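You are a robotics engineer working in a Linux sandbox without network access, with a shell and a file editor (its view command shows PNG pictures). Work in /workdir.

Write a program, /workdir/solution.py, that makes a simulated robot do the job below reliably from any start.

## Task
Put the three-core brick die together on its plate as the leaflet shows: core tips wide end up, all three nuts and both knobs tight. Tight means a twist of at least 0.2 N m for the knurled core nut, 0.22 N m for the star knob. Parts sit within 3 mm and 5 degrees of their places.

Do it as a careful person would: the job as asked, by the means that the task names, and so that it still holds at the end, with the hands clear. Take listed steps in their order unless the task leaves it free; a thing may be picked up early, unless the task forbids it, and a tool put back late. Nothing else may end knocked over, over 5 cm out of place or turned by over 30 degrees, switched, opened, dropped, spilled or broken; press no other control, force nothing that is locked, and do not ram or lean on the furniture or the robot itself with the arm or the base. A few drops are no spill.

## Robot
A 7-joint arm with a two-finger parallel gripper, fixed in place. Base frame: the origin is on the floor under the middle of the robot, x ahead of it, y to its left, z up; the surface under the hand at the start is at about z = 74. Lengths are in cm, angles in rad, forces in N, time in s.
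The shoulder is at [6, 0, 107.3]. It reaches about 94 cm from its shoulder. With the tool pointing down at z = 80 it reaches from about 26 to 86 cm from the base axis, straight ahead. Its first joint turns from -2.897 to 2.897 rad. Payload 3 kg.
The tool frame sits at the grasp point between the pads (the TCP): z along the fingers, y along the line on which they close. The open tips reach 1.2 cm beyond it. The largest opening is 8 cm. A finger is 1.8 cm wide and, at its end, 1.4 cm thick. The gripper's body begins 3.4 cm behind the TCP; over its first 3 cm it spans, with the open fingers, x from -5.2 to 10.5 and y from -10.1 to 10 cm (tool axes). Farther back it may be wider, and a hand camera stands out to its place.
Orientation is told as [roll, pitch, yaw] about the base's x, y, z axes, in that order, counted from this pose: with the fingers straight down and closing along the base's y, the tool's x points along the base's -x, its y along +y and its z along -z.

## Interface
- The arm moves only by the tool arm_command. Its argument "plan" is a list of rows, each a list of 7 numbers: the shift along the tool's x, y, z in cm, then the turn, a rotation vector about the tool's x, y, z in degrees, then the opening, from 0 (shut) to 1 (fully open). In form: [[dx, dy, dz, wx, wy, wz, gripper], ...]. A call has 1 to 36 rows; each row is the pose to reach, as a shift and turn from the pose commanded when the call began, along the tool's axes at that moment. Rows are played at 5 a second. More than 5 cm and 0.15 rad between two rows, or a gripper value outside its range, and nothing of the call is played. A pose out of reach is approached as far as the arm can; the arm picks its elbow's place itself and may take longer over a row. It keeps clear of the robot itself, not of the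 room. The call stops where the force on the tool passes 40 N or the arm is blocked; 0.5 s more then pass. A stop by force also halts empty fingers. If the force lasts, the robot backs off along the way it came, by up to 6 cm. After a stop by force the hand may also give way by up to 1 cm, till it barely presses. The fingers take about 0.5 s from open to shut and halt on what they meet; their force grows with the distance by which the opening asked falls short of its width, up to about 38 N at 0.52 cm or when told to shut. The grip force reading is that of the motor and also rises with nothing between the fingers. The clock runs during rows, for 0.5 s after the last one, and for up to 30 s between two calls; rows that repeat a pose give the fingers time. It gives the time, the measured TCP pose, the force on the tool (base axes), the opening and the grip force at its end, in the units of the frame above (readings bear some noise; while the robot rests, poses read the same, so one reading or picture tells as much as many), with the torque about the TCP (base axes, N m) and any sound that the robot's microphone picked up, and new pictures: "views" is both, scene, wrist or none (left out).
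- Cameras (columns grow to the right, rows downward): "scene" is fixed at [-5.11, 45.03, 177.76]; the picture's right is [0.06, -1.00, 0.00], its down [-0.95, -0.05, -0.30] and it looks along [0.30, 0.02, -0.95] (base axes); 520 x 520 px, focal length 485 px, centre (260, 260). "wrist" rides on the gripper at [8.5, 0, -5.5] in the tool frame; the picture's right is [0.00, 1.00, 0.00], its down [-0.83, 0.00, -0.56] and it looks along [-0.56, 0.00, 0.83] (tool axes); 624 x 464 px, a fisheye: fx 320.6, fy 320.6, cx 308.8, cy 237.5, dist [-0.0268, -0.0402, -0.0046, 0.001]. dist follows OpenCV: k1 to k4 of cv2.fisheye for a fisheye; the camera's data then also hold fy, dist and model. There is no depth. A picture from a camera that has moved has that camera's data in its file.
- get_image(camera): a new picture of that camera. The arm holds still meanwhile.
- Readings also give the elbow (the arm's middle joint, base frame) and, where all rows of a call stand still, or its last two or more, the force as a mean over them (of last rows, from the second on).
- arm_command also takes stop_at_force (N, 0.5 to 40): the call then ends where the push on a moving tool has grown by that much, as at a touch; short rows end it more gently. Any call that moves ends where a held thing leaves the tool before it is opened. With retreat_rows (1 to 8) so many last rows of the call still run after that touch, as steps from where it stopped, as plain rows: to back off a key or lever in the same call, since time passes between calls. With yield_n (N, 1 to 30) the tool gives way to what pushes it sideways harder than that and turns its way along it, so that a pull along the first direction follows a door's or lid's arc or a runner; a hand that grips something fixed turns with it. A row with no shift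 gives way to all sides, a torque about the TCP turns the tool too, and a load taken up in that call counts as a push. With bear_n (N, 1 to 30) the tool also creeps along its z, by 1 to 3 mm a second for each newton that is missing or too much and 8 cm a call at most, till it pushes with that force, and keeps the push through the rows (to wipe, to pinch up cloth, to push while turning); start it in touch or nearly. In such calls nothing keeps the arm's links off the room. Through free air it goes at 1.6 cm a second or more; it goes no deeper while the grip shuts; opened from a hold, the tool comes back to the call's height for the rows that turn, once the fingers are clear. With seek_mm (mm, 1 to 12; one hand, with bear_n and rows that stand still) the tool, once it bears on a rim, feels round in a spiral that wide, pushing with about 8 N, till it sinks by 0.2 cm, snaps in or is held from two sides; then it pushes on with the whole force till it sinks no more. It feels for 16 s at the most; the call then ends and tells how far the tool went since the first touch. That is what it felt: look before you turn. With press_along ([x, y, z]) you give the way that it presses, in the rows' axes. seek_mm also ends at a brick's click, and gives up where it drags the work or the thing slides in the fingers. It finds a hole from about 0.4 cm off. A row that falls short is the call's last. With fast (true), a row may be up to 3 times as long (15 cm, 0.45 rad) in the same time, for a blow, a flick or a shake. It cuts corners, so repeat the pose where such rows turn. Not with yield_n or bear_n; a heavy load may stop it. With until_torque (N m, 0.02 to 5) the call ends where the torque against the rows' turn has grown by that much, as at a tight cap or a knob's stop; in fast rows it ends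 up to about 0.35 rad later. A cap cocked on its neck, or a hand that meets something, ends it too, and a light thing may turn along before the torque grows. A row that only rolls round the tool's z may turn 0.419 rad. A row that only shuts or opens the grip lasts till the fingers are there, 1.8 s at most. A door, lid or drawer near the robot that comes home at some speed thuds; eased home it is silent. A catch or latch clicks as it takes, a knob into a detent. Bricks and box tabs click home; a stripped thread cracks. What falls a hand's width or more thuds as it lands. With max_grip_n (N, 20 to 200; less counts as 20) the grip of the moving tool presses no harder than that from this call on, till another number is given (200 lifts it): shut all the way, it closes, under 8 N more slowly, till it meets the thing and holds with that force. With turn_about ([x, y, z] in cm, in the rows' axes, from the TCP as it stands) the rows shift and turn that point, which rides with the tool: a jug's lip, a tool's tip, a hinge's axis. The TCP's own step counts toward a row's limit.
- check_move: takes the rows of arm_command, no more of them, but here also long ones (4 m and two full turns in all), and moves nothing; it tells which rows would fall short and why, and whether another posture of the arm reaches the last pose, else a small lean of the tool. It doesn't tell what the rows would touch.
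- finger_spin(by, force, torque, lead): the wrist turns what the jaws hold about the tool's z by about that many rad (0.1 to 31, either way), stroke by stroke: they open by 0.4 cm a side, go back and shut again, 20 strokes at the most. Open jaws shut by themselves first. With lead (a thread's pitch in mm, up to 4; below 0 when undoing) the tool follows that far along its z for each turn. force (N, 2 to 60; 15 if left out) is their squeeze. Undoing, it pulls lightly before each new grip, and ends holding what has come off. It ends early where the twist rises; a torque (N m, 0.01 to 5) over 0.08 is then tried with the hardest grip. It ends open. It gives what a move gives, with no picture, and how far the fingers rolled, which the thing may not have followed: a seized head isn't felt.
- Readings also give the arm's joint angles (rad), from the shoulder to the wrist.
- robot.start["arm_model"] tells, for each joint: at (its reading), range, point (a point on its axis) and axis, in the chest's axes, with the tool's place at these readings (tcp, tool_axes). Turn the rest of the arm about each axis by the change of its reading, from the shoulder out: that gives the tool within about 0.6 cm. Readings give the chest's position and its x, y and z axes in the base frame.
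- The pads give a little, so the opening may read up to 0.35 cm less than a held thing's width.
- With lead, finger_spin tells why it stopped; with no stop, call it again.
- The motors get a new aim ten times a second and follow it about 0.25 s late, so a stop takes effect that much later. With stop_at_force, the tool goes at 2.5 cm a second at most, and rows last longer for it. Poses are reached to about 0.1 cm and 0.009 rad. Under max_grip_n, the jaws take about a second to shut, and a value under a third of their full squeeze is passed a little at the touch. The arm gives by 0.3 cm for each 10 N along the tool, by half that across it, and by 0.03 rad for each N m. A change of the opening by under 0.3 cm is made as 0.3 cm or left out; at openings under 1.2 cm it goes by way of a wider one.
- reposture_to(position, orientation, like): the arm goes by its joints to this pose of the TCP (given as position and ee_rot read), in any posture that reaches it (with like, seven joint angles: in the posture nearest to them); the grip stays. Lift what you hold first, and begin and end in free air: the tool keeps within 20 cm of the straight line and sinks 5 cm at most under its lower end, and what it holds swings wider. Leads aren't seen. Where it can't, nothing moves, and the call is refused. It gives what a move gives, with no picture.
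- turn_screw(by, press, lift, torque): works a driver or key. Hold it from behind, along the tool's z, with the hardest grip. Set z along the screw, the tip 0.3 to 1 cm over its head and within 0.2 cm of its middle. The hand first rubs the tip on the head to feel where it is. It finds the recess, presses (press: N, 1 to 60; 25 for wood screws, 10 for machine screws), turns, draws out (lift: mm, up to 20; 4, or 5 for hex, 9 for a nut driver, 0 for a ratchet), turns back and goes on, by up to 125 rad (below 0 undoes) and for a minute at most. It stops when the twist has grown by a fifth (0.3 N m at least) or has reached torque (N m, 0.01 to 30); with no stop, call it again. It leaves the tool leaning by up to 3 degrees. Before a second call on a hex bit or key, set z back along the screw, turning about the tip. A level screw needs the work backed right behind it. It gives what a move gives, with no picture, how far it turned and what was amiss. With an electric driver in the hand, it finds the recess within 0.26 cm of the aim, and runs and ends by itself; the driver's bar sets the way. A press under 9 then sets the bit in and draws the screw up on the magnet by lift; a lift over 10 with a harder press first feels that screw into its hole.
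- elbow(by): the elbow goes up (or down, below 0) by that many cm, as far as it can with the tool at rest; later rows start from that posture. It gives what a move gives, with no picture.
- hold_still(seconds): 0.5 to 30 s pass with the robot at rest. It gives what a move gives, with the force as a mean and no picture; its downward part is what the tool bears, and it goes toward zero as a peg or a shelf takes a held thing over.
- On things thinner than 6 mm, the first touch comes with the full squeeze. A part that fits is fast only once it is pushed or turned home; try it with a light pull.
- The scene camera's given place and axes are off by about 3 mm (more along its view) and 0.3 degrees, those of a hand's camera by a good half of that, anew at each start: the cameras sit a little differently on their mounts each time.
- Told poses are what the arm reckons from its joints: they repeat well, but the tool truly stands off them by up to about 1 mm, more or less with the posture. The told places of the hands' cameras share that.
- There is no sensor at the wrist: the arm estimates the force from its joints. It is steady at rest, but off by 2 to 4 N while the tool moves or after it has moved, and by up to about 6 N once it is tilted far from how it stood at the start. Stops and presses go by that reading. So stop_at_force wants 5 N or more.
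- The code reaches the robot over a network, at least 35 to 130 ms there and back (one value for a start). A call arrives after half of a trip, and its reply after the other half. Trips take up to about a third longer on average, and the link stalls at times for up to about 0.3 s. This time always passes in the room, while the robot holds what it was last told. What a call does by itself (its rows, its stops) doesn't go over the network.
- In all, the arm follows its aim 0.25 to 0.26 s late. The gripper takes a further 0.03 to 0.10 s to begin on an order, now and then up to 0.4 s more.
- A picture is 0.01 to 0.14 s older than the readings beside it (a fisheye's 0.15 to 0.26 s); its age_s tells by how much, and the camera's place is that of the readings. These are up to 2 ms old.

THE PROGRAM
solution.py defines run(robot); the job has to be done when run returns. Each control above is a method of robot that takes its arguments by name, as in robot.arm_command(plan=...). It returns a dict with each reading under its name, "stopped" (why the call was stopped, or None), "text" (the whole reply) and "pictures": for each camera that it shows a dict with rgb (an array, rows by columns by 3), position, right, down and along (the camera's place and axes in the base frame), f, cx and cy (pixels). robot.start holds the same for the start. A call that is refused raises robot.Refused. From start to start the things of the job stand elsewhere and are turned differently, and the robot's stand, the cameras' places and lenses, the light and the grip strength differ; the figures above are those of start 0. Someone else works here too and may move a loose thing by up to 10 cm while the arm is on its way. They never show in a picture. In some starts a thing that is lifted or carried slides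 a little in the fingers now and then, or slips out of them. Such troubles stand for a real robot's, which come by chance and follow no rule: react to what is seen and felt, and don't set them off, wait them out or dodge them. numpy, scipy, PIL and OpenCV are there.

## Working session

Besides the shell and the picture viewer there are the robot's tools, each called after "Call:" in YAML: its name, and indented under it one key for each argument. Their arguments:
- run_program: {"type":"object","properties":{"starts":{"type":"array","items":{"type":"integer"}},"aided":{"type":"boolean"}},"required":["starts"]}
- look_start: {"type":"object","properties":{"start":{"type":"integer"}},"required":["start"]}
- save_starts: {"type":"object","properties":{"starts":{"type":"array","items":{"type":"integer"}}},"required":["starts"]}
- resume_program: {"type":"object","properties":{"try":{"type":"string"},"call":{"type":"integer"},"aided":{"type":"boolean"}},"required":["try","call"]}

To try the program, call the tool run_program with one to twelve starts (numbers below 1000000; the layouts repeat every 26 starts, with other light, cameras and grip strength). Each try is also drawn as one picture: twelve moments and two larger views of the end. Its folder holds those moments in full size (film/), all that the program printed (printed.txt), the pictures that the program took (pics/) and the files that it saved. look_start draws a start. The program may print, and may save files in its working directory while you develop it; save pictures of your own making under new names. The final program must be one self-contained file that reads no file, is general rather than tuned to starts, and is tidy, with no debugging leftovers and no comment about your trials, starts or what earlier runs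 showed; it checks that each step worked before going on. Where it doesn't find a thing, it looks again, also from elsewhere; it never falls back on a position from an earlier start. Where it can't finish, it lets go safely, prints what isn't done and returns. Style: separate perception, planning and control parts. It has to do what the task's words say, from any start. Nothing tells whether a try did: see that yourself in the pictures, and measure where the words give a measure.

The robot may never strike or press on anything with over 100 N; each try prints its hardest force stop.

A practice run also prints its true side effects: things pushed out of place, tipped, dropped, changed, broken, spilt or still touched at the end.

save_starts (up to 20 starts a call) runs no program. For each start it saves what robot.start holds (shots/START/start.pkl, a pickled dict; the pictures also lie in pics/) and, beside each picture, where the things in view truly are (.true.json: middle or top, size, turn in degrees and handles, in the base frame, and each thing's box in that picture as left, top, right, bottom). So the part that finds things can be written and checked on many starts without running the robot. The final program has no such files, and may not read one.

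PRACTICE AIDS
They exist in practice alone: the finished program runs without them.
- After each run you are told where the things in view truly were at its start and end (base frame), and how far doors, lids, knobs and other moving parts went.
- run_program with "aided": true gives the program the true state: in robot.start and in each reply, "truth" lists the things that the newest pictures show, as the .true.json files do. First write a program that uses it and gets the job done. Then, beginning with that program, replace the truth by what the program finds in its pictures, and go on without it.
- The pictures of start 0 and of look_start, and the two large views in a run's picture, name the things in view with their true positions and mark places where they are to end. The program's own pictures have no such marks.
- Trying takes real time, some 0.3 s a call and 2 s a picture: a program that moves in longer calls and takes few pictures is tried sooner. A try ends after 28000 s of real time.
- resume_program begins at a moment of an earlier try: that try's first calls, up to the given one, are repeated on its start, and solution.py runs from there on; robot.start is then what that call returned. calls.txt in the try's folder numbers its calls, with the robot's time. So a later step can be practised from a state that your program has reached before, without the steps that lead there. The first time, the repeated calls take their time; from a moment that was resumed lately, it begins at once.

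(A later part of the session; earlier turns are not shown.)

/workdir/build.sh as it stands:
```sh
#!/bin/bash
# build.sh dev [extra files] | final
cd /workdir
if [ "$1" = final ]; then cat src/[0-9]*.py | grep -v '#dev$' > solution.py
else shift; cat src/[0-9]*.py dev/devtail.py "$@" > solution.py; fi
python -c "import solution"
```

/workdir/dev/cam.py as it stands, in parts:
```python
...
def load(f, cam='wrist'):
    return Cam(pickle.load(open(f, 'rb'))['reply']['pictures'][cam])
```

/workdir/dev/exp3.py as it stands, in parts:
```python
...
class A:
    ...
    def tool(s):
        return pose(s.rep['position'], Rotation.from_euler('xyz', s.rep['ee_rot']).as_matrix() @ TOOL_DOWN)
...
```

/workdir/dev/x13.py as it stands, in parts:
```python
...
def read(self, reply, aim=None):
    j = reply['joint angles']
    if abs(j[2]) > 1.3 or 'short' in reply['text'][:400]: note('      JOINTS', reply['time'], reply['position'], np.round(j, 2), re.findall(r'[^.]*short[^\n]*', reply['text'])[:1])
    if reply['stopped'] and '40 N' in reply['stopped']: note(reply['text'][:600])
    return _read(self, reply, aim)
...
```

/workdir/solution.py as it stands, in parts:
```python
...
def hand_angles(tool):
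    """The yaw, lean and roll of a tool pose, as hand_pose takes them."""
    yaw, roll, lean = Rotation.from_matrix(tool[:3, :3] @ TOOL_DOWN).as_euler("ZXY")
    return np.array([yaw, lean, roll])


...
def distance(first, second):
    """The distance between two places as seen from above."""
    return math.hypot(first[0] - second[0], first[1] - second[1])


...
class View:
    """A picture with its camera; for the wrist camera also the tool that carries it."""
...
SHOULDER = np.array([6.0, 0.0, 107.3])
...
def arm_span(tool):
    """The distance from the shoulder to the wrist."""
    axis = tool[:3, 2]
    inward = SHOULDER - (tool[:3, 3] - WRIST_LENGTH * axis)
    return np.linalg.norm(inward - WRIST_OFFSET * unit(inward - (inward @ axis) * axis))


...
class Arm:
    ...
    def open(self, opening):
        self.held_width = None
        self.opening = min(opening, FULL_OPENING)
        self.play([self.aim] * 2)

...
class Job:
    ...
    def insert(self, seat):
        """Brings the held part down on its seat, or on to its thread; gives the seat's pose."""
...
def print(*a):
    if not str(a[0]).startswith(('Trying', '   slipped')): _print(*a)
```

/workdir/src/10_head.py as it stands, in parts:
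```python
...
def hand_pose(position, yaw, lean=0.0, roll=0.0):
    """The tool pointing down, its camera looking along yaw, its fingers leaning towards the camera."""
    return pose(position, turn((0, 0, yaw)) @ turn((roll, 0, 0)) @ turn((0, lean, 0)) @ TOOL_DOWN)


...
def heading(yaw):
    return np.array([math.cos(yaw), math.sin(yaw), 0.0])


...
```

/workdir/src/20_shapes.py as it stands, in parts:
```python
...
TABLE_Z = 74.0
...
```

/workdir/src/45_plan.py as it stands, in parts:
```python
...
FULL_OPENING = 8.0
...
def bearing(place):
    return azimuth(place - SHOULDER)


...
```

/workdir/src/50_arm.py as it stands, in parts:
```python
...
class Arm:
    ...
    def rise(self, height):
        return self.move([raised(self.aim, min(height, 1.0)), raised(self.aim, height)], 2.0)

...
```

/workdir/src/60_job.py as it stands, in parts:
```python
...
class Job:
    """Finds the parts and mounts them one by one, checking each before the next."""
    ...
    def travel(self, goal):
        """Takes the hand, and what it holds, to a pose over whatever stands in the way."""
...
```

```bash
cd /workdir; ls runs | grep ^030; dev/lg.sh 030_start53 030_start56 | cut -c1-900; cat dev/devtail.py; cat src/10_head.py src/25_kit.py
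```

```text
030_start32
030_start53
030_start54
030_start56
030_start60
030_start61
030_start62
030_start63
030_start64
030_start66
030_start67
030_start68
== 030_start53
 S S S
bridge t53: d-0.03 s0.67
sleeve t85: {drop} !dropped for the test SLIP !the arm did not get to its goal !the arm did not get to its goal !the arm did not get to its goal !the arm did not get to its goal !the arm did not get to its goal !the arm did not get to its goal !the arm did not get to its goal !STUCK the core sleeve could not be mounted
sleeve t173: !the arm did not get to its goal !the arm did not get to its goal !the arm did not get to its goal !the arm did not get to its goal !the arm did not get to its goal !the arm did not get to its goal !the arm did not get to its goal !the arm did not get to its goal !STUCK the core sleeve could not be mounted
sleeve t230: !the arm did not get to its goal !the arm did not get to its goal !the arm did not get to its goal !the arm did not get to its goal !the arm did not get to its goal !the arm did not get to its goal !the arm did not get to its goal !the arm did not get to its goal !STUCK the core sleeve could not be mounted
shortL t282: !the arm did not get to its goal !the arm did not get to its goal S S S S S !the arm did not get to its goal S S S S S !the arm did not get to its goal S S S S S S S S S S !the arm did not get to its goal S S S S S S S S !the arm did not get to its goal S S S S !the arm did not get to its goal !the arm did not get to its goal !STUCK the short liner could not be mounted
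== 030_start56
 S S S S
bridge t63: {drop} !dropped for the test SLIP d-0.04 s0.79
sleeve t132: {drop} !dropped for the test SLIP d3.16 f-0.23 s0.81
sleeve t217: d-0.02 s0.77
sleeve t255: {drop} !dropped for the test SLIP G(rest0,1) MOVED G(rest0,1) MOVED G(rest1,2) G(rest1,2) S S S G(rest1,1) MOVED G(rest1,1) MOVED G(rest0,1) MOVED G(rest1,1) MOVED !the core sleeve was not where it had been seen G(rest1,2) MOVED G(rest0,1) MOVED S G(rest1,1) MOVED G(rest0,1) MOVED S G(rest1,1) MOVED S S S G(rest1,1) !the core sleeve is not between the fingers G(rest0,1) MOVED S S G(rest1,1) MOVED S G(rest0,1) !STUCK test time
tip t698: d0.04 s0.69
tip t733: d0.03 s0.72
nut t765: G(rest2,2) ASIDE1 ASIDE1 G(rest1,1) ASIDE0 ASIDE0 {flipped} {drop} !dropped for the test SLIP d-0.00 s0.97
nut t915: d0.02 s0.98
shortL t942: d0.04 s0.98
shortL t976: {drop} !dropped for the test SLIP SLID(0.66>0.80 [-7 1 1 -2 -0 0]) d0.03 s0.97
shortL t1044: d-0.07 s1.00
shortL t1077: G(rest0,1) MOVED G(rest0,1) ASIDE0 !the part slipped out of the fingers SLIP G(rest0,1) ASIDE0 SLID(0.16>0.82 [-2 0 34 -2 -2 3]) ASIDE0 d0.01 s1.00
longL t1168: {drop} !dropped for the test SLIP !the part slipped out of the fingers SLIP d-0.02 s0.93
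longL t1254: MOVED G(rest1,2) ASIDE2 !the arm did not get to its goal F40 !the arm did not get to its goal F40 !the arm did not get to its goal F40 !the arm did not get to its goal F40 !the arm did not get to its goal F40 !the arm did not get to its goal F40 !the arm did not get to its goal F40 !the arm did not get to its goal !STUCK the long liner could not be mounted ASIDE2 SLID(0.20>0.62 [-9 1 18 1 -17 0]) ASIDE2


import pickle
np.set_printoptions(precision=2, suppress=True, linewidth=200)
_LOG, _N = [], [0]
def note(*a):
    line = ' '.join(str(x) for x in a)
    with open('log.txt', 'a') as f: f.write(line + '\n')
    if 'slipped at' in line: print(line)
def tw(m):
    return '[' + ' '.join('%.0f' % v for v in to_twist(m) * [100, 100, 100, 1000, 1000, 1000]) + ']'
def keep(view, arm):
    _N[0] += 1
    pic = dict(arm.reply['pictures']['wrist']); pic['rgb'] = cv2.imencode('.png', pic['rgb'])[1].tobytes()
    pickle.dump({'pic': pic, 'width': arm.width, 'err': arm.mount_error, 'truth': arm.reply.get('truth')}, open('v%03d.pkl' % _N[0], 'wb'))
    note('      (v%03d)' % _N[0])
    if _N[0] > 260: raise Stuck('dev cap')
def dev_skip(job):
    pass
def dev_hook(job, plan):
    pass
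def dev_tight(job, kind, home):
    pass
"""Assembles the three-core brick die in the order of its leaflet.

Perception fits edge models of the plate and the parts to the pictures, planning
chooses parts, grips and paths, and control moves the arm and checks each step.
Lengths are in cm, angles in rad, forces in N; a pose is a 4 x 4 matrix.
"""
import math
from contextlib import suppress
from dataclasses import dataclass
from functools import lru_cache
from itertools import islice, product

import cv2
import numpy as np
from scipy.spatial.transform import Rotation

# =============================================================================
# Poses
# =============================================================================

TOOL_DOWN = np.diag([-1.0, 1.0, -1.0])


def pose(position=(0, 0, 0), rotation=None):
    matrix = np.eye(4)
    matrix[:3, 3] = position
    if rotation is not None:
        matrix[:3, :3] = rotation
    return matrix


def turn(vector):
    return Rotation.from_rotvec(vector).as_matrix()


def flat_pose(x, y, z, yaw=0.0):
    return pose((x, y, z), turn((0, 0, yaw)))


def hand_pose(position, yaw, lean=0.0, roll=0.0):
    """The tool pointing down, its camera looking along yaw, its fingers leaning towards the camera."""
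    return pose(position, turn((0, 0, yaw)) @ turn((roll, 0, 0)) @ turn((0, lean, 0)) @ TOOL_DOWN)


def from_twist(twist):
    return pose(twist[:3], turn(twist[3:]))


def to_twist(matrix):
    return np.r_[matrix[:3, 3], Rotation.from_matrix(matrix[:3, :3]).as_rotvec()]


def inverse(matrix):
    rotation = matrix[:3, :3].T
    return pose(-rotation @ matrix[:3, 3], rotation)


def apply(matrix, points):
    return np.asarray(points, float) @ matrix[:3, :3].T + matrix[:3, 3]


def shifted(matrix, shift):
    return pose(shift) @ matrix


def raised(matrix, height):
    return shifted(matrix, (0, 0, height))


def azimuth(vector):
    return math.atan2(vector[1], vector[0])


def yaw_of(matrix):
    return azimuth(matrix[:3, 0])


def hand_angles(tool):
    """The yaw, lean and roll of a tool pose, as hand_pose takes them."""
    yaw, roll, lean = Rotation.from_matrix(tool[:3, :3] @ TOOL_DOWN).as_euler("ZXY")
    return np.array([yaw, lean, roll])


def heading(yaw):
    return np.array([math.cos(yaw), math.sin(yaw), 0.0])


def wrap(angle, period=2 * math.pi):
    return (angle + period / 2) % period - period / 2


def distance(first, second):
    """The distance between two places as seen from above."""
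    return math.hypot(first[0] - second[0], first[1] - second[1])


def unit(vectors):
    return vectors / (np.linalg.norm(vectors, axis=-1, keepdims=True) + 1e-12)


@dataclass(eq=False)
class Kind:
    """One sort of part: its model, its body's size, and how it is gripped.

    The TCP is at the height grip_z of an upright part and at one of turn_z of a
    fallen one. A reversible part is the same upside down.
    """
    name: str
    shape: Shape
    colour: str
    size: tuple
    period: float = math.pi
    grip_z: float = 0.0
    turn_z: tuple = ()
    reversible: bool = False
    tumbles: tuple = ()

    def __post_init__(self):
        self.round = self.size[0] == self.size[1]
        self.middle = np.array([0, 0, self.size[2] / 2])
        self.corners = np.vstack(self.shape.hulls) if self.round else \
            self.middle + np.array(list(product((-0.5, 0.5), repeat=3))) * self.size
        self.upright = Rest(self, (0, 0, 0), regrips=0, settle=0.45 if self.round else 0.2)
        self.rests = [self.upright] + [Rest(self, *tumble) for tumble in self.tumbles]

    def angles_to_rests(self, ups):
        """The angles between directions of the part's own and the one that is up in each rest."""
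        x, y, z = np.atleast_2d(ups).T
        x, y = (0 * x, np.hypot(x, y)) if self.round else (abs(x), abs(y))
        folded = np.c_[x, y, abs(z) if self.reversible else z]
        return np.arccos((folded @ np.array([rest.up for rest in self.rests]).T).clip(-1, 1))


class Rest:
    """A way to lie on a level surface, reached from upright by a turn.

    A part that is let go within the angle settle of it falls into it, and has to
    be gripped and turned regrips times to get upright again.
    """

    def __init__(self, kind, rotation_vector, regrips, settle):
        rotation = turn(rotation_vector)
        self.kind, self.up, self.regrips, self.settle = kind, rotation[2], regrips, settle
        corners = kind.corners @ rotation.T
        low, high = corners.min(axis=0), corners.max(axis=0)
        self.size = high - low
        self.pose = pose(-np.r_[(low + high)[:2] / 2, low[2]], rotation)
        self.lying = abs(self.up[2]) < 0.9
        self.period = kind.period if not self.lying else math.pi if kind.reversible else 2 * math.pi


ON_SIDE, ON_HEAD, ON_END = (math.pi / 2, 0, 0), (math.pi, 0, 0), (0, -math.pi / 2, 0)
ON_CONE = (math.atan2(1.0, 0.6), 0, 0)
ROD_WIDTH = 0.8

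PLATE = Kind("plate", plate_shape(), "grey", (34, 18, PLATE_HEIGHT))
LEAFLET = Kind("leaflet", leaflet_shape(44), "grey", (42, 1, 0), period=2 * math.pi)
BRIDGE = Kind("core bridge", bar_shape(29, 1.6, 1.2, rods=(-CORE_PITCH, 0, CORE_PITCH)),
              "grey", (29, 1.6, 1.2), grip_z=4.6, turn_z=(4.6,), tumbles=[(ON_SIDE, 1, 0.1)])
SLEEVE = Kind("core sleeve", round_shape([(0, 0.9), (1.8, 0.9)], 0.44),
              "black", (1.8, 1.8, 1.8), period=0, grip_z=2.0, turn_z=(0.4, 0.9, 1.4),
              reversible=True, tumbles=[(ON_SIDE, 1, 0.3)])
TIP = Kind("core tip", round_shape([(0, 1.1), (1.0, 1.7), (2.12, 1.7), (2.2, 1.62)], 0.44),
           "grey", (3.4, 3.4, 2.2), period=0, grip_z=1.9, turn_z=(1.2, 1.6),
           tumbles=[(ON_CONE, 1, 0.2), (ON_SIDE, 1, 0.3), (ON_HEAD, 2, 0.4)])
NUT = Kind("core nut", nut_shape(0.3, 1.3, 1.32), "brass", (2.65, 2.65, 1.3), period=0, grip_z=1.35,
           turn_z=(0.35, 0.8, 1.25), tumbles=[(ON_SIDE, 1, 0.2), (ON_HEAD, 2, 0.4)])
SHORT_LINER = Kind("short liner", bar_shape(11.9, 1.8, 3, [(-DOWEL_SPAN, 0.35), (DOWEL_SPAN, 0.35)]),
                   "grey", (11.9, 1.8, 3), grip_z=2.7, turn_z=(0.8, 1.5, 2.2),
                   reversible=True, tumbles=[(ON_SIDE, 2, 0.2), (ON_END, 1, 0.015)])
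LONG_LINER = Kind("long liner", bar_shape(15.6, 1.8, 3, [(-WALL_Y, 0.35), (WALL_Y, 0.35)]),
                  "grey", (15.6, 1.8, 3), grip_z=2.7, turn_z=(0.8, 1.5, 2.2),
                  reversible=True, tumbles=[(ON_SIDE, 2, 0.2), (ON_END, 1, 0.015)])
CLAMP = Kind("clamp bar", bar_shape(29, 1.8, 1, [(-WALL_X, 0.35), (0, 0.45), (WALL_X, 0.35)]),
             "blue", (29, 1.8, 1), grip_z=1.35, reversible=True, tumbles=[(ON_SIDE, 1, 0.2)])
KNOB = Kind("star knob", nut_shape(0.5, 1.6, 1.67, lobes=6, depth=0.13), "red", (3.4, 3.4, 1.6),
            period=math.pi / 3, grip_z=1.5, turn_z=(0.6, 1.0, 1.5), tumbles=[(ON_SIDE, 1, 0.2), (ON_HEAD, 2, 0.4)])
PARTS = (BRIDGE, SLEEVE, TIP, NUT, SHORT_LINER, LONG_LINER, CLAMP, KNOB)
```

```bash
cd /workdir; sed -n 1,200p runs/030_start53/log.txt | grep -n -A28 'X drop' | cut -c1-220 | head -70; head -c 600 runs/030_start53/calls.txt; ls runs/030_start53 | grep -v '^v'
```

```text
36:   X drop
37-SETBACK dropped for the test
38-   slipped at 102.8 [30.38 18.93 80.19] plate frame [ 18.07 -23.87   6.2 ]
39-      (v016)
40-   Grip [56.32 28.01 74.9 ] rest 0 r 58 turn 0.26 [0. 0.] open 4.0 regrips 0 cost 0.1
41-SETBACK the arm did not get to its goal
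42-      (v017)
43-   Grip [66.14 10.07 74.9 ] rest 0 r 61 turn 0.52 [0. 0.] open 4.0 regrips 0 cost 0.1
44-SETBACK the arm did not get to its goal
45-      (v018)
46-   Grip [66.14 10.07 74.9 ] rest 0 r 61 turn 0.00 [0. 0.] open 4.0 regrips 0 cost 0.2
47-SETBACK the arm did not get to its goal
48-      (v019)
49-   Grip [56.32 28.01 74.9 ] rest 0 r 58 turn 0.79 [0. 0.] open 4.0 regrips 0 cost 0.4
50-SETBACK the arm did not get to its goal
51-      (v020)
52-   Grip [66.14 10.07 74.9 ] rest 0 r 61 turn 1.05 [0. 0.] open 4.0 regrips 0 cost 0.4
53-SETBACK the arm did not get to its goal
54-      (v021)
55-   Grip [66.14 10.07 74.9 ] rest 0 r 61 turn -0.52 [0. 0.] open 4.0 regrips 0 cost 0.5
56-SETBACK the arm did not get to its goal
57-      (v022)
58-   Grip [56.27 27.92 74.9 ] rest 0 r 57 turn 1.31 [0. 0.] open 4.0 regrips 0 cost 0.6
59-SETBACK the arm did not get to its goal
60-SETBACK STUCK the core sleeve could not be mounted
61-core sleeve [0. 0.] t 173.2
62-   Grip [56.27 27.92 74.9 ] rest 0 r 57 turn 0.26 [0. 0.] open 4.0 regrips 0 cost 0.0
63-SETBACK the arm did not get to its goal
64-      (v023)
1 4.2 s arm_command
2 5.2 s arm_command
3 8.2 s arm_command
4 9.2 s arm_command
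5 13.7 s arm_command
6 14.7 s arm_command
7 18.1 s arm_command
8 19.1 s arm_command
9 22.6 s arm_command
10 23.6 s arm_command
11 27.2 s arm_command
12 28.2 s arm_command
13 33.3 s arm_command
14 34.3 s arm_command
15 44.6 s arm_command
16 45.5 s arm_command
17 52.6 s arm_command
18 53.5 s arm_command
19 60.5 s arm_command
20 61.5 s arm_command
21 65.5 s arm_command
22 68.3 s arm_command
23 69.2 s arm_command
24 70.7 s arm_command
25 76.7 s arm_command
26 77.7 s arm_command
27 79.5 s arm_command
28 81.3 s arm_commacalls.txt
film
film.png
log.txt
pics
printed.txt
solution.py
```

```bash
cd /workdir; grep -A60 'long liner.* t 1254' runs/030_start56/log.txt | cut -c1-220
```

```text
long liner [13.6  0. ] t 1254.3
   Grip [37.2   5.29 75.5 ] rest 0 r 32 turn -0.96 [0. 0.] open 4.0 regrips 0 cost 0.8
      (v126)
      seen None
   Grip [11.47 58.65 74.89] rest 1 r 59 turn 0.67 [-0.4  0. ] open 5.2 regrips 2 cost 14.4
      (v127)
      seen (0.96, 1, array([-0.02,  0.07,  0.  ]))
      (v128)
      at part 0.79 0.74 [0 1 0 0 -0 0]
      width 3.0 3
   aside [12.15 58.65 81.8 ] rest 2 turn 1.50 [1.17 0.  ] Landing(lean=np.float64(1.17), height=np.float64(7.79336878992999), regrips=np.int64(1), cost=np.float64(1.1817328787892807))
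SETBACK the arm did not get to its goal
      stopped: row 28: the force on the tool passed its limit at 40 N (the read [46.98, 35.81, 86.16] [2.7, -5.7, -5.7] 3.0
SETBACK the arm did not get to its goal
      stopped: row 6: the force on the tool passed its limit at 60 N (the readi [47.65, 35.64, 85.92] [1.3, -5.1, -3.6] 3.0
SETBACK the arm did not get to its goal
      stopped: row 22: the force on the tool passed its limit at 53 N (the read [47.65, 35.55, 85.95] [3.4, -5.0, -4.7] 3.0
SETBACK the arm did not get to its goal
      stopped: row 24: the force on the tool passed its limit at 40 N (the read [47.1, 35.87, 86.25] [0.6, -5.0, -7.8] 3.0
SETBACK the arm did not get to its goal
      stopped: row 23: the force on the tool passed its limit at 62 N (the read [47.6, 35.62, 85.91] [1.3, -4.5, -3.9] 3.0
SETBACK the arm did not get to its goal
      stopped: row 23: the force on the tool passed its limit at 53 N (the read [47.65, 35.57, 85.93] [1.2, -6.1, -7.5] 3.0
SETBACK the arm did not get to its goal
      stopped: row 26: the force on the tool passed its limit at 45 N (the read [47.46, 35.8, 85.94] [0.8, -7.2, -6.0] 3.0
SETBACK the arm did not get to its goal
SETBACK STUCK the long liner could not be mounted
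   aside [52.9  30.22 81.8 ] rest 2 turn -1.20 [1.17 0.  ] Landing(lean=np.float64(1.17), height=np.float64(7.79336878992999), regrips=np.int64(1), cost=np.float64(1.1817328787892807))
      (v129)
      in hand long liner firm 0.20 [-0 -1 -0 -0 -1 -0]
      SLID 0.20>0.62 [-9 1 18 1 -17 0]
   aside [52.73 30.22 81.8 ] rest 2 turn -1.20 [ 1.19 -0.  ] Landing(lean=np.float64(1.19), height=np.float64(7.945735258122826), regrips=np.int64(1), cost=np.float64(1.2025550711232242))
      put 0.03
```

```bash
cd /workdir; sed -n 28,70p runs/030_start53/calls.txt | tr '\n' ';'; echo; python - <<'P'
import pickle,numpy as np,sys
sys.path.insert(0,'/workdir')
from solution import *
np.set_printoptions(precision=2,suppress=True)
for n in range(14,30):
    d=pickle.load(open('runs/030_start53/v%03d.pkl'%n,'rb'))
    import cv2
    p=dict(d['pic']); p['rgb']=cv2.imdecode(np.frombuffer(p['rgb'],np.uint8),1)
    v=View(p,d['width'],d['err'])
    print(n,v.tool[:3,3],hand_angles(v.tool),'r',distance(v.tool[:3,3],SHOULDER),'span',arm_span(v.tool))
P
sed -n 20,36p runs/030_start53/log.txt; cat dev/x16.py
```

```text
28 81.3 s arm_command;29 82.5 s arm_command;30 84.0 s arm_command;31 85.0 s arm_command;32 89.9 s arm_command;33 90.9 s arm_command;34 94.5 s arm_command;35 97.1 s arm_command;36 98.1 s arm_command;37 99.5 s arm_command;38 101.5 s arm_command;39 102.8 s arm_command;40 104.5 s arm_command;41 106.3 s arm_command;42 109.8 s arm_command;43 110.7 s arm_command;44 117.6 s arm_command;45 118.3 s arm_command;46 119.3 s arm_command;47 125.0 s arm_command;48 125.7 s arm_command;49 126.7 s arm_command;50 132.8 s arm_command;51 133.6 s arm_command;52 134.5 s arm_command;53 141.9 s arm_command;54 142.6 s arm_command;55 143.6 s arm_command;56 152.9 s arm_command;57 153.6 s arm_command;58 154.6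 s arm_command;59 162.6 s arm_command;60 163.4 s arm_command;61 164.3 s arm_command;62 172.5 s arm_command;63 173.2 s arm_command;64 175.5 s arm_command;65 176.5 s arm_command;66 177.5 s arm_command;67 185.5 s arm_command;68 186.5 s arm_command;69 187.5 s arm_command;70 193.7 s arm_command;
14 [30.86 18.59 82.95] [0.64 0.   0.  ] r 31.039054297504258 span 22.571949725638195
15 [30.86 18.63 76.  ] [0.64 0.   0.  ] r 31.06356664389312 span 24.684298975813594
16 [34.34 22.06 90.74] [ 0.69 -0.22  0.19] r 35.91390627852057 span 23.099426745702807
17 [35.73 22.4  90.24] [ 0.71 -0.23  0.17] r 37.22233170904348 span 24.418205120105984
18 [38.16 21.22 89.83] [ 0.71 -0.23  0.16] r 38.53131198263515 span 25.874925162254037
19 [39.94 20.33 89.48] [ 0.68 -0.23  0.15] r 39.56515406976993 span 26.856841350824165
20 [40.96 20.76 89.18] [ 0.73 -0.23  0.13] r 40.65830812969081 span 28.012880954802057
21 [42.15 20.16 89.12] [ 0.75 -0.23  0.13] r 41.390686551657225 span 28.9651142011697
22 [43.3  19.47 88.96] [ 0.69 -0.24  0.11] r 42.07542917967552 span 29.286587101313053
23 [44.25 20.02 89.31] [ 0.76 -0.25  0.09] r 43.17269495930451 span 30.265869814783184
24 [45.48 19.26 89.51] [ 0.76 -0.26  0.08] r 43.929445323714845 span 30.945582500980812
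25 [46.66 18.47 89.7 ] [ 0.73 -0.26  0.07] r 44.660591552902005 span 31.44479926543172
26 [46.89 18.83 90.06] [ 0.76 -0.27  0.06] r 45.019183438090465 span 31.727470480473386
27 [47.61 18.3  90.4 ] [ 0.78 -0.28  0.05] r 45.45754942373049 span 32.04059620551589
28 [48.46 17.68 90.56] [ 0.72 -0.29  0.04] r 45.99764679710078 span 32.25576907308749
29 [48.7  18.19 90.79] [ 0.79 -0.29  0.03] r 46.416665085160446 span 32.730957379352866
      at part 0.70 0.71 [0 0 1 -0 -0 -0]
      width 0.77 0.8
      (v012)
      in hand core bridge firm 0.68 [0 1 -0 -1 -3 -1]
      plate 0.87 419 [0 2 2 1 -0 -0]
      down -0.03 [0.6, -1.4, -2.3] [-0.02  0.01 -0.03]
      (v013)
      plate 0.87 708 [0 1 0 -0 1 0]
      sits 0.67 244 [-1 -2 -3 2 -0 -0]
core sleeve [-7.2  0. ] t 85.0
   Grip [30.85 18.54 74.9 ] rest 0 r 31 turn 0.00 [0. 0.] open 4.0 regrips 0 cost 0.1
      (v014)
      seen (0.98, 0, array([ 0.01,  0.06, -0.  ]))
      (v015)
      at part 0.89 0.93 [-1 -3 4 0 -0 0]
      width 1.68 1.8
   X drop


def x_work(self):
    P = from_twist(np.array([58.6599, 15.0232, 73.991, -0.0001, 0.0001, -1.5733]))
    self.bench = b = Bench(Thing(PLATE, P), Thing(LEAFLET, P @ flat_pose(7.33, 19.43, 0, 0.113)))
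    b.table = cv2.convexHull(np.array(apply(P, [(x, y, 0) for x in (-50, 50) for y in (-32, 25)])[:, :2], np.float32))[:, 0]
    self.arm.mount_error = np.array([-0.02213, 0.14105, -0.08002, -0.00276, 0.00061, 0.00043])
    for seat in list(b.open_seats):
        if seat.kind is not KNOB and not (seat.kind is CLAMP and seat.pose[1, 3] < 0): b.fill(seat)
    self.in_hand = pose((0, 0, 1.35), turn((math.pi, 0, 0)))
    self.arm.opening = 0.0
    self.look_for_lost(b.open_seats[0])
    for seat in list(b.open_seats):
        note(seat.kind.name, seat.pose[:2, 3], 't', self.arm.reply['time'])
        self.mount(seat)
Job.work = x_work
```

View /workdir/runs/030_start53/film.png

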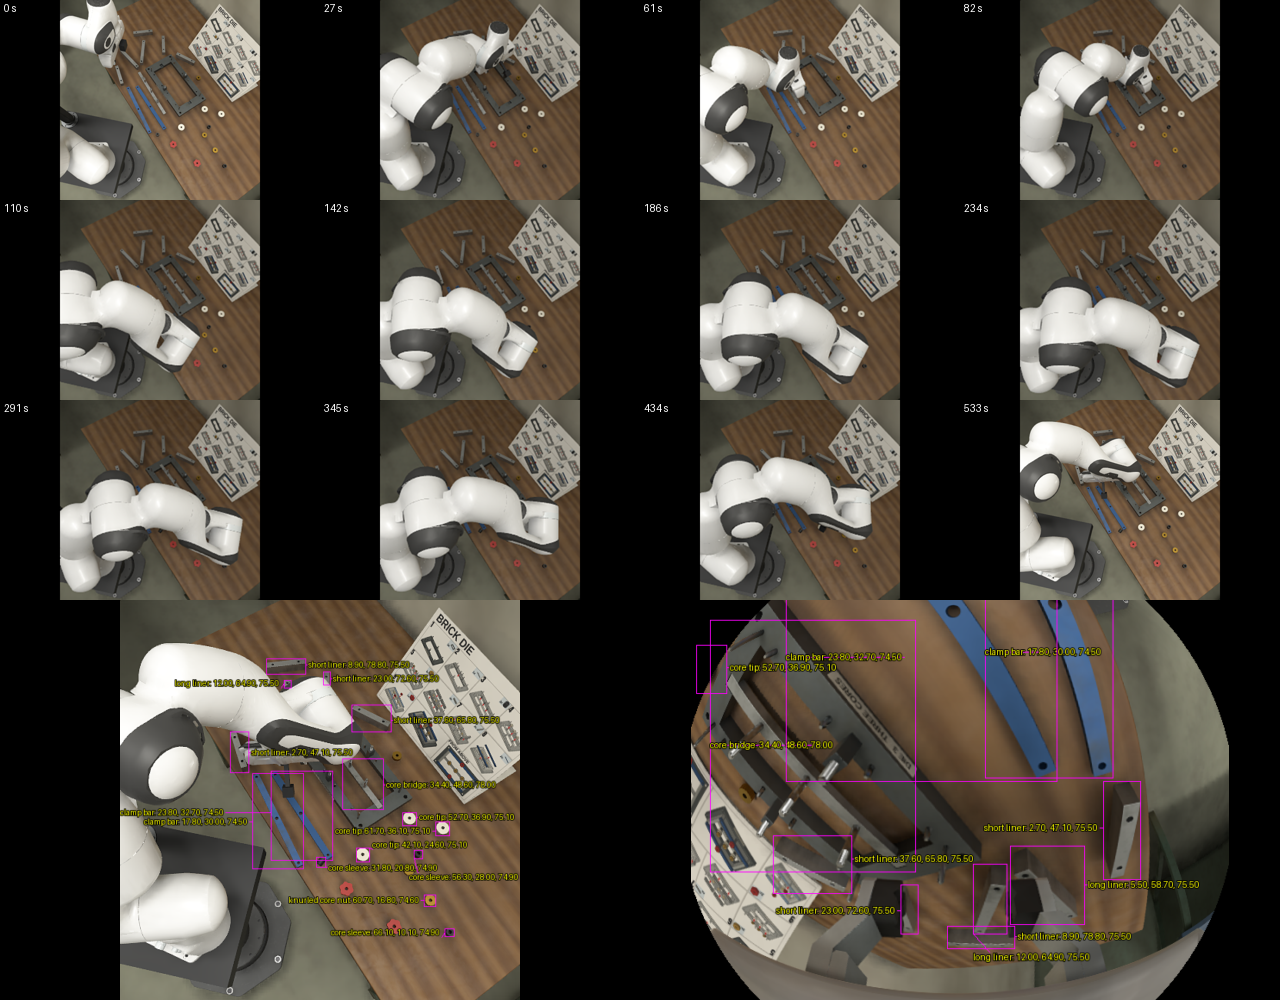

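```bash
cd /workdir; cat > dev/x18.py <<'P'

def x_work(self):
    arm = self.arm
    def show(tag):
        r = arm.reply
        print(tag, r['time'], r['position'], hand_angles(arm.tool), 'span %.1f' % arm_span(arm.tool), r['joint angles'], r['elbow'], r['stopped'], r['text'][:0])
    show('start')
    place = arm.tool[:3, 3]
    arm.opening = arm.width
    print(arm.rise(max(2.0, TABLE_Z + 16 - place[2]))); show('rise'); print(arm.reply['text'])
    arm.open(FULL_OPENING)
    yaw = bearing(place)
    try: self.travel(hand_pose(np.r_[(place + 3 * heading(yaw))[:2], TABLE_Z + 18], yaw))
    except Setback as s: print(s)
    show('look'); print(arm.reply['text'])
    print(arm.rise(8)); show('rise')
    goal = hand_pose(np.r_[(SHOULDER + 42 * heading(yaw))[:2], 105], yaw)
    try:
        arm.read(self.robot.reposture_to(position=goal[:3, 3].tolist(), orientation=[0, 0, yaw], like=[yaw, -0.32, 0, 2.46, 0, 1.0, 0]))
        show('repost'); print(arm.reply['text'])
    except self.robot.Refused as e: print('refused', e)
    self.travel(hand_pose((56, 28, 100), 0.7)); show('after')
Job.work = x_work
P
./build.sh dev dev/x18.py; python - <<'P'
import pickle
s=pickle.load(open('/workdir/shots/0/start.pkl','rb'))
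print(s.keys()); 
for j in s['arm_model']['joints'] if isinstance(s['arm_model'],dict) and 'joints' in s['arm_model'] else [s['arm_model']]: print(j)
P
```

```text
dict_keys(['stopped', 'text', 'time', 'position', 'ee_rot', 'ft_force', 'torque', 'gripper_width', 'gripper_force', 'joint angles', 'elbow', 'chest position', 'chest axes', 'pictures', 'arm_model'])
{'at': [0.54262, -0.32114, 0.02845, 2.4665, 0.01065, 0.99588, 0.56409], 'range': [[-2.86234, 2.86234], [-1.72788, 1.72788], [-2.86234, 2.86234], [0.10472, 3.03687], [-2.86234, 2.86234], [-0.57596, 3.12414], [-3.64774, 2.07694]], 'point': [[6.0, 0.0, 0.0], [6.0, 0.0, 0.0], [-2.54, -5.15, 29.98], [4.04, -0.91, 32.59], [35.02, 18.79, 18.64], [35.02, 18.79, 18.64], [42.46, 23.49, 7.95]], 'axis': [[0.0, 0.0, 1.0], [-0.5164, 0.8564, 0.0], [-0.2704, -0.163, 0.9489], [-0.5393, 0.8421, -0.009], [0.7095, 0.4486, -0.5434], [-0.5345, 0.8452, -0.0001], [0.0004, 0.0001, -1.0]], 'slides': [False, False, False, False, False, False, False], 'tcp': [42.47, 23.49, -2.05], 'tool_axes': [[-1.0, 0.0001, -0.0004], [0.0001, 1.0, 0.0001], [0.0004, 0.0001, -1.0]]}
```

Call:
resume_program:
  try: "030_start53"
  call: 39
  aided: true

```text
start 53: the program ran to its end; ended at 118 s after 7 calls; force stops 0; side effects: none; picture: runs/031_start53/film.png
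truly, at the start (base frame, cm): core bridge middle [22.6, 41.0, 77.1], turned -48.0 degrees; core sleeve middle [30.8, 18.6, 74.9], turned 113.0 degrees; core tip middle [42.1, 24.6, 75.1], turned -76.0 degrees; core sleeve middle [56.3, 28.0, 74.9], turned -169.0 degrees; core tip middle [52.7, 36.9, 75.1], turned 98.0 degrees; core sleeve middle [66.1, 10.1, 74.9], turned -30.0 degrees; core tip middle [61.7, 36.1, 75.1], turned 114.0 degrees; short liner middle [8.9, 78.8, 75.5], turned 20.0 degrees; short liner middle [2.7, 47.1, 75.5], turned -59.0 degrees; short liner middle [37.6, 65.8, 75.5], turned -19.0 degrees; short liner middle [23.0, 72.6, 75.5], turned 103.0 degrees; long liner middle [5.5, 58.7, 75.5], turned -37.0 degrees; clamp bar middle [17.8, 30.0, 74.5], turned -52.0 degrees; long liner middle [12.0, 64.9, 75.5], turned -82.0 degrees; clamp bar middle [23.8, 32.7, 74.5], turned -46.0 degrees; knurled core nut middle [60.7, 16.8, 74.6], turned 116.0 degrees
truly, at the end (base frame, cm): core bridge middle [34.4, 48.6, 78.0], turned -45.0 degrees; core sleeve middle [31.8, 20.8, 74.9], turned 154.0 degrees; core tip middle [42.1, 24.6, 75.1], turned -76.0 degrees; core sleeve middle [56.3, 28.0, 74.9], turned -169.0 degrees; core tip middle [52.7, 36.9, 75.1], turned 98.0 degrees; core sleeve middle [66.1, 10.1, 74.9], turned -30.0 degrees; core tip middle [61.7, 36.1, 75.1], turned 114.0 degrees; short liner middle [8.9, 78.8, 75.5], turned 20.0 degrees; short liner middle [2.7, 47.1, 75.5], turned -59.0 degrees; short liner middle [37.6, 65.8, 75.5], turned -19.0 degrees; short liner middle [23.0, 72.6, 75.5], turned 103.0 degrees; long liner middle [5.5, 58.7, 75.5], turned -37.0 degrees; clamp bar middle [17.8, 30.0, 74.5], turned -52.0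 degrees; long liner middle [12.0, 64.9, 75.5], turned -82.0 degrees; clamp bar middle [23.8, 32.7, 74.5], turned -46.0 degrees; knurled core nut middle [60.7, 16.8, 74.6], turned 116.0 degrees
start 102.8 [30.39, 18.92, 80.19] [ 0.7  -0.38  0.32] span 19.1 [-0.033, 0.368, 0.199, 3.033, -0.777, -0.576, 0.227] [25.0, 0.98, 133.9] None 
True
rise 104.5 [35.27, 22.7, 90.05] [ 0.71 -0.39  0.32] span 21.9 [-0.267, 0.112, 0.475, 2.646, -1.986, -0.44, 1.625] [17.4, 0.81, 137.9] None 
time: 104.5
position: [35.27, 22.7, 90.05]
ee_rot: [0.342, -0.365, 0.579]
ft_force: [1.1, 0.0, -0.1]
torque: [-0.12, 0.33, 0.01]
gripper_width: 2.68
gripper_force: 0.0
joint angles: [-0.267, 0.112, 0.475, 2.646, -1.986, -0.44, 1.625]
elbow: [17.4, 0.81, 137.9]
joints allow a turn about the tool's z of: [0.349, -6.109]
chest position: [0.01, -0.01, 107.28]
chest axes: [[1.0, 0.0, 0.0], [0.0, 1.0, 0.0], [0.0, 0.0, 1.0]]
the arm did not get to its goal
look 107.8 [35.26, 22.74, 95.51] [ 0.71 -0.39  0.32] span 22.2 [0.276, -0.03, -0.021, 2.557, -2.238, -0.571, 1.988] [13.11, 1.8, 139.09] None 
time: 107.8
position: [35.26, 22.74, 95.51]
ee_rot: [0.344, -0.365, 0.579]
ft_force: [1.0, 1.2, 0.7]
torque: [-0.28, 0.18, -0.03]
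gripper_width: 8.0
gripper_force: 0.0
joint angles: [0.276, -0.03, -0.021, 2.557, -2.238, -0.571, 1.988]
elbow: [13.11, 1.8, 139.09]
out of reach, approached as far as the arm can: row 2 (row 2: joint 6 at its end (1 is at the shoulder); short by 1.0 cm and 0.0 rad)
joints allow a turn about the tool's z of: [0.0, -5.585]
chest position: [0.01, -0.01, 107.28]
chest axes: [[1.0, 0.0, 0.0], [0.0, 1.0, 0.0], [0.0, 0.0, 1.0]]
False
rise 108.8 [35.22, 22.76, 96.44] [ 0.71 -0.39  0.32] span 22.3 [0.787, -0.054, -0.511, 2.534, -2.316, -0.572, 2.082] [12.7, 1.01, 139.19] None 
repost 112.9 [39.22, 25.77, 105.01] [ 0.66  0.   -0.  ] span 38.0 [0.651, -0.36, 0.009, 2.508, -0.002, 0.995, -0.003] [3.19, -1.99, 139.81] None 
time: 112.9
position: [39.22, 25.77, 105.01]
ee_rot: [-0.005, 0.002, 0.663]
ft_force: [0.0, -1.1, 0.2]
torque: [0.06, -0.06, -0.2]
gripper_width: 8.0
gripper_force: 0.0
joint angles: [0.651, -0.36, 0.009, 2.508, -0.002, 0.995, -0.003]
elbow: [3.19, -1.99, 139.81]
chest position: [0.01, -0.01, 107.28]
chest axes: [[1.0, 0.0, 0.0], [0.0, 1.0, 0.0], [0.0, 0.0, 1.0]]
after 116.2 [55.96, 27.94, 100.0] [0.69 0.   0.  ] span 50.3 [0.569, 0.15, -0.059, 2.07, 0.012, 0.923, -0.194] [17.08, 6.49, 137.29] None 
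The die is assembled.
```

```bash
cd /workdir; dev/lg.sh 030_start54 030_start64 030_start66 030_start67 030_start68 | grep -E '==|drop|flip|!' | cut -c1-420
```

```text
== 030_start54
bridge t113: {drop} !dropped for the test SLIP d-0.02 s0.76
sleeve t179: {drop} !dropped for the test SLIP d0.06 s0.82
tip t423: {drop} !dropped for the test SLIP G(rest0,1) d1.43 f-0.10 s0.71
nut t559: G(rest2,2) ASIDE1 ASIDE1 G(rest1,1) G(rest1,1) ASIDE0 ASIDE0 {flipped} d-0.02 s0.97
shortL t956: G(rest0,1) {drop} !dropped for the test SLIP G(rest0,1) ASIDE0 ASIDE0 d0.07 s1.00
longL t1043: {drop} !dropped for the test SLIP d-0.02 s0.94
clamp bar t1169: PUSH {drop} !dropped for the test SLIP d0.05 s0.97
star knob t1273: {drop} !dropped for the test SLIP G(rest2,2) !the star knob is not between the fingers S ASIDE1 ASIDE1 G(rest1,1) MOVED S G(rest1,1) ASIDE0 ASIDE0 d0.01 s0.99
== 030_start64
bridge t119: {drop} !dropped for the test SLIP d-0.01 s0.69
sleeve t186: !the arm did not get to its goal d0.04 s0.84
sleeve t229: !the arm did not get to its goal d-0.08 s0.80
tip t399: {drop} !dropped for the test SLIP G(rest3,2) ASIDE2 ASIDE2 ASIDE2 G(rest2,1) MOVED G(rest1,1) ASIDE0 ASIDE0 d1.42 f-0.06 s0.74
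nut t562: G(rest2,2) ASIDE1 ASIDE1 G(rest1,1) ASIDE0 ASIDE0 {flipped} d0.02 s0.99
nut t675: {drop} !dropped for the test SLIP G(rest2,2) ASIDE1 ASIDE1 G(rest1,1) ASIDE0 SLID(0.80>0.98 [-2 2 -0 -2 61 -0]) ASIDE0 d-0.00 s0.97
nut t798: G(rest2,2) {drop} !dropped for the test SLIP G(rest2,2) ASIDE1 ASIDE1 G(rest1,1) ASIDE0 ASIDE0 d0.00 s0.99
shortL t957: {drop} !dropped for the test SLIP d-0.04 s1.00
longL t1148: {drop} !dropped for the test SLIP S G(rest0,1) ASIDE0 SLID(0.33>0.70 [3 2 30 1 1 0]) ASIDE0 ASIDE0 SLID(0.59>0.71 [-0 4 -1 0 8 -1]) ASIDE0 d-0.01 s0.92
longL t1288: G(rest1,2) !the long liner is not between the fingers G(rest1,2) ASIDE2 ASIDE2 G(rest2,1) ASIDE0 SLID(0.32>0.56 [8 1 67 2 94 1]) ASIDE0 SLID(0.44>0.61 [0 1 -8 -1 -8 1]) ASIDE0 d-0.03 s0.96
== 030_start66
bridge t47: !the part slipped out of the fingers SLIP d-0.03 s0.69
sleeve t152: !the core sleeve is not between the fingers d3.25 f-0.13 s0.88
sleeve t214: !the part slipped out of the fingers SLIP d-0.03 s0.84
tip t273: {drop} !dropped for the test SLIP d0.02 s0.74
tip t366: G(rest3,2) {drop} !dropped for the test SLIP G(rest3,2) ASIDE2 SLID(0.72>0.99 [-1 -1 4 -1 42 -0]) ASIDE2 G(rest2,1) ASIDE0 ASIDE0 d0.02 s0.73
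nut t493: G(rest2,2) ASIDE1 ASIDE1 G(rest1,1) G(rest1,1) ASIDE0 SLID(0.65>0.79 [9 1 2 -0 -27 0]) ASIDE0 {flipped} SLID(0.11>0.88 [-5 0 -6 -0 -0 0]) d-0.02 s0.97
shortL t801: {drop} !dropped for the test SLIP !the part slipped out of the fingers SLIP d0.09 s0.99
longL t1031: {drop} !dropped for the test SLIP G(rest1,2) ASIDE2 ASIDE2 G(rest2,1) ASIDE0 SLID(0.20>0.39 [7 1 15 2 -87 0]) SLID(0.39>0.70 [-2 1 7 2 235 1]) ASIDE2 SLID(0.38>0.80 [2 1 6 -2 58 0]) ASIDE2 G(rest2,1) ASIDE0 SLID(0.13>0.30 [6 -0 22 1 -86 -0]) SLID(0.30>0.70 [-1 1 22 2 251 1]) ASIDE2 SLID(0.31>0.75 [2 1 5 -2 74 0]) ASIDE2 G(rest2,1) ASIDE0 SLID(0.16>0.69 [-5 1 12 1 269 0]) ASIDE2 !the part slipped out of t
star knob t1325: {drop} !dropped for the test SLIP d-0.04 s1.00
== 030_start67
bridge t57: {drop} !dropped for the test SLIP !the part slipped out of the fingers SLIP d0.01 s0.80
sleeve t154: {drop} !dropped for the test SLIP d3.28 f0.05 s0.75
sleeve t229: {drop} !dropped for the test SLIP d-0.00 s0.78
tip t373: {drop} !dropped for the test SLIP d1.47 f-0.02 s0.73
nut t495: G(rest2,2) ASIDE1 ASIDE1 ASIDE1 G(rest1,1) ASIDE0 ASIDE0 {flipped} d0.05 s0.95
nut t633: {drop} !dropped for the test SLIP G(rest2,2) ASIDE1 ASIDE1 G(rest1,1) ASIDE0 SLID(0.28>0.88 [3 1 -10 -0 -30 0]) ASIDE0 d0.04 s0.93
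shortL t863: {drop} !dropped for the test SLIP G(rest0,1) G(rest0,1) ASIDE0 SLID(0.52>0.81 [-6 2 -5 1 7 -0]) ASIDE0 d0.05 s0.95
shortL t1036: {drop} !dropped for the test SLIP G(rest1,2) MOVED S G(rest1,2) ASIDE2 SLID(0.23>0.76 [-25 2 -4 -1 -79 0]) SLID(0.76>0.88 [-72 -0 77 0 194 -0]) ASIDE2 G(rest2,1) MOVED G(rest1,3) ASIDE1 SLID(0.66>0.86 [-8 1 1 2 9 -1]) ASIDE1 G(rest0,1) MOVED G(rest1,2) ASIDE2 ASIDE2 G(rest2,1) ASIDE0 SLID(0.72>0.87 [-2 1 6 2 -1 0]) ASIDE0 d0.04 s0.98
longL t1371: S S S S {drop} !dropped for the test SLIP d0.06 s0.90
clamp bar t1501: PUSH {drop} !dropped for the test SLIP PUSH PUSH d0.05 s0.89
star knob t1631: {drop} !dropped for the test SLIP G(rest2,2) ASIDE1 ASIDE1 G(rest1,1) ASIDE0 ASIDE0 d0.04 s1.00
== 030_start68
sleeve t123: {drop} !dropped for the test SLIP d0.02 s0.79
sleeve t186: {drop} !dropped for the test SLIP d0.05 s0.81
tip t241: {drop} !dropped for the test SLIP d0.03 s0.76
nut t365: G(rest2,2) ASIDE1 ASIDE1 G(rest1,1) ASIDE0 ASIDE0 {flipped} d-0.03 s0.97
shortL t675: G(rest0,1) {drop} !dropped for the test SLIP G(rest0,1) ASIDE0 ASIDE0 d-0.01 s0.99
clamp bar t892: {drop} !dropped for the test SLIP d0.05 s0.91
star knob t1021: {drop} !dropped for the test SLIP d-0.03 s0.99
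```

```bash
cd /workdir; dev/lg.sh 030_start60 030_start32 030_start61 030_start62 030_start63 | grep -E '==|drop|flip|!' | cut -c1-700
```

```text
== 030_start60
bridge t57: {drop} !dropped for the test SLIP S S G(rest0,1) S S S S S S S S S S S S S S S S S S S S S S S !STUCK no core bridge was found that can be gripped
== 030_start32
bridge t65: !the part slipped out of the fingers SLIP d-0.02 s0.77
sleeve t162: !the core sleeve is not between the fingers d-0.05 s0.82
tip t252: {drop} !dropped for the test SLIP d0.02 s0.82
nut t470: G(rest2,2) ASIDE1 !flipping the part slipped out of the fingers {flipped} d-0.04 s0.99
nut t532: {drop} !dropped for the test SLIP !the part slipped out of the fingers SLIP d-0.04 s0.97
shortL t639: {drop} !dropped for the test SLIP d0.05 s1.00
shortL t701: !the part slipped out of the fingers SLIP SLID(0.31>0.81 [-4 2 31 -5 2 1]) d0.01 s0.97
shortL t809: G(rest0,1) MOVED G(rest0,1) {drop} !dropped for the test SLIP G(rest1,2) !the fingers did not shut on the short liner S S S !STUCK no short liner was found that can be gripped
== 030_start61
bridge t68: {drop} !dropped for the test SLIP d-0.03 s0.78
sleeve t132: {drop} !dropped for the test SLIP d0.00 s0.64
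tip t430: G(rest0,1) {drop} !dropped for the test SLIP G(rest0,1) ASIDE0 ASIDE0 d0.02 s0.71
nut t513: G(rest2,2) ASIDE1 ASIDE1 G(rest1,1) ASIDE0 ASIDE0 {flipped} d0.04 s1.00
nut t667: G(rest2,2) {drop} !dropped for the test SLIP G(rest2,2) ASIDE1 ASIDE1 G(rest1,1) ASIDE0 SLID(0.71>0.88 [1 1 5 -0 16 0]) ASIDE0 d-0.02 s1.00
shortL t906: G(rest0,1) {drop} !dropped for the test SLIP S G(rest1,2) MOVED S S S S !STUCK no short liner was found that can be gripped
== 030_start62
sleeve t95: {drop} !dropped for the test SLIP d0.05 s0.78
sleeve t167: {drop} !dropped for the test SLIP d0.01 s0.79
tip t278: {drop} !dropped for the test SLIP d0.07 s0.72
nut t460: G(rest2,2) ASIDE1 ASIDE1 G(rest1,1) G(rest2,2) ASIDE1 ASIDE1 G(rest1,1) MOVED G(rest2,2) !flipping the core nut is not between the fingers {flipped} G(rest0,1) {drop} !dropped for the test SLIP G(rest0,1) ASIDE0 ASIDE0 d0.03 s1.00
nut t649: G(rest1,1) {drop} !dropped for the test SLIP d-0.07
== 030_start63
sleeve t88: {drop} !dropped for the test SLIP d0.03 s0.71
sleeve t156: {drop} !dropped for the test SLIP d0.03 s0.86
tip t327: {drop} !dropped for the test SLIP d0.08 s0.74
nut t498: G(rest2,2) ASIDE1 ASIDE1 G(rest1,1) ASIDE0 SLID(0.44>0.79 [-8 -1 -5 0 27 0]) ASIDE0 {flipped} MOVED {drop} !dropped for the test SLIP d0.08 s0.99
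nut t631: {drop} !dropped for the test SLIP d0.04 s0.99
shortL t835: {drop} !dropped for the test SLIP d-0.01 s0.95
shortL t899: {drop} !dropped for the test SLIP G(rest1,2) ASIDE2 SLID(0.55>0.95 [-24 -1 18 2 -4 -0]) ASIDE2 G(rest2,1) ASIDE0 ASIDE0 d0.03 s0.95
longL t1027: {drop} !dropped for the test SLIP d0.04 s0.94
longL t1088: {drop} !dropped for the test SLIP d0.04 s0.93
clamp bar t1216: PUSH MOVED PUSH {drop} !dropped for the test SLIP d0.04 s0.96
star knob t1300: {drop} !dropped for the test SLIP d0.05 s0.98
star knob t1360: G(rest2,2) {drop} !dropped for the test SLIP !the arm did not get to its goal !the arm did not get to its goal !the arm did not get to its goal !the arm did not get to its goal !the arm did not get to its goal !the arm did not get to its goal !the arm did not get to its goal !STUCK the star knob could not be mounted ASIDE0
```

```bash
cd /workdir; grep -A45 'star knob.* t 136' runs/030_start63/log.txt | cut -c1-200; echo; grep -A12 'sleeve.* t 186' runs/030_start64/log.txt | cut -c1-200;  grep -A12 'sleeve.* t 229' runs/030_start64/log.txt | cut -c1-200; tail -5 runs/030_start63/printed.txt
```

```text
star knob [0.  6.9] t 1360.2
   Grip [ 22.96 -42.71  74.8 ] rest 2 r 46 turn 0.79 [-0.5  0. ] open 5.6 regrips 2 cost 13.4
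      (v156)
      seen (1.07, 2, array([-0.04,  0.02, -0.02]))
      (v157)
      at part 0.90 0.83 [-3 -1 -4 -0 -0 -0]
      width 3.35 3.4
   X drop
SETBACK dropped for the test
   slipped at 1376.2 [ 21.12 -41.77  79.97] plate frame [24.6  -9.2   5.99]
      (v158)
   Grip [ 19.7  -39.53  74.79] rest 0 r 42 turn 0.52 [0. 0.] open 5.6 regrips 0 cost 0.1
SETBACK the arm did not get to its goal
      (v159)
   Grip [ 19.68 -39.56  74.78] rest 0 r 42 turn 1.05 [0. 0.] open 5.6 regrips 0 cost 0.4
      (v160)
      seen (1.1, 0, array([ 0.09, -0.03, -0.01]))
      (v161)
      at part 0.89 0.79 [-2 1 3 0 0 -1]
      width 3.31 3.4
SETBACK the arm did not get to its goal
SETBACK the arm did not get to its goal
SETBACK the arm did not get to its goal
SETBACK the arm did not get to its goal
SETBACK the arm did not get to its goal
SETBACK the arm did not get to its goal
SETBACK STUCK the star knob could not be mounted
   aside [ 25.12 -41.62  74.8 ] rest 0 turn 1.50 [0. 0.] Landing(lean=np.float64(0.0), height=np.float64(1.4060940052550759), regrips=np.int64(0), cost=np.float64(0.03661873028597939))

core sleeve [-7.2  0. ] t 186.6
   Grip [ 11.27 -46.46  74.9 ] rest 0 r 47 turn 0.52 [0. 0.] open 4.0 regrips 0 cost 0.1
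SETBACK the arm did not get to its goal
      (v022)
   Grip [ 21.72 -35.84  74.89] rest 0 r 39 turn -0.26 [0. 0.] open 4.0 regrips 0 cost 0.2
      (v023)
      seen (1.09, 0, array([-0.04, -0.03, -0.  ]))
      (v024)
      at part 0.95 0.93 [-0 4 9 -0 0 -0]
      width 1.7 1.8
      (v025)
      in hand core sleeve firm 0.95 [-1 2 -1 0 0 0]
      plate 0.75 895 [-1 -1 3 1 1 -0]
core sleeve [0. 0.] t 229.9
   Grip [ 11.15 -46.45  74.9 ] rest 0 r 47 turn 0.52 [0. 0.] open 4.0 regrips 0 cost 0.1
SETBACK the arm did not get to its goal
      (v027)
   Grip [ 11.23 -46.47  74.89] rest 0 r 47 turn -0.00 [0. 0.] open 4.0 regrips 0 cost 0.2
      (v028)
      seen (1.07, 0, array([-0.04,  0.02, -0.01]))
      (v029)
      at part 0.96 0.94 [-1 -1 -1 -0 -0 -0]
      width 1.7 1.8
      (v030)
      in hand core sleeve firm 1.00 [-1 2 -2 -0 -0 0]
      plate 0.78 905 [1 -0 3 1 -0 -1]
the arm did not get to its goal
The die is assembled.
```

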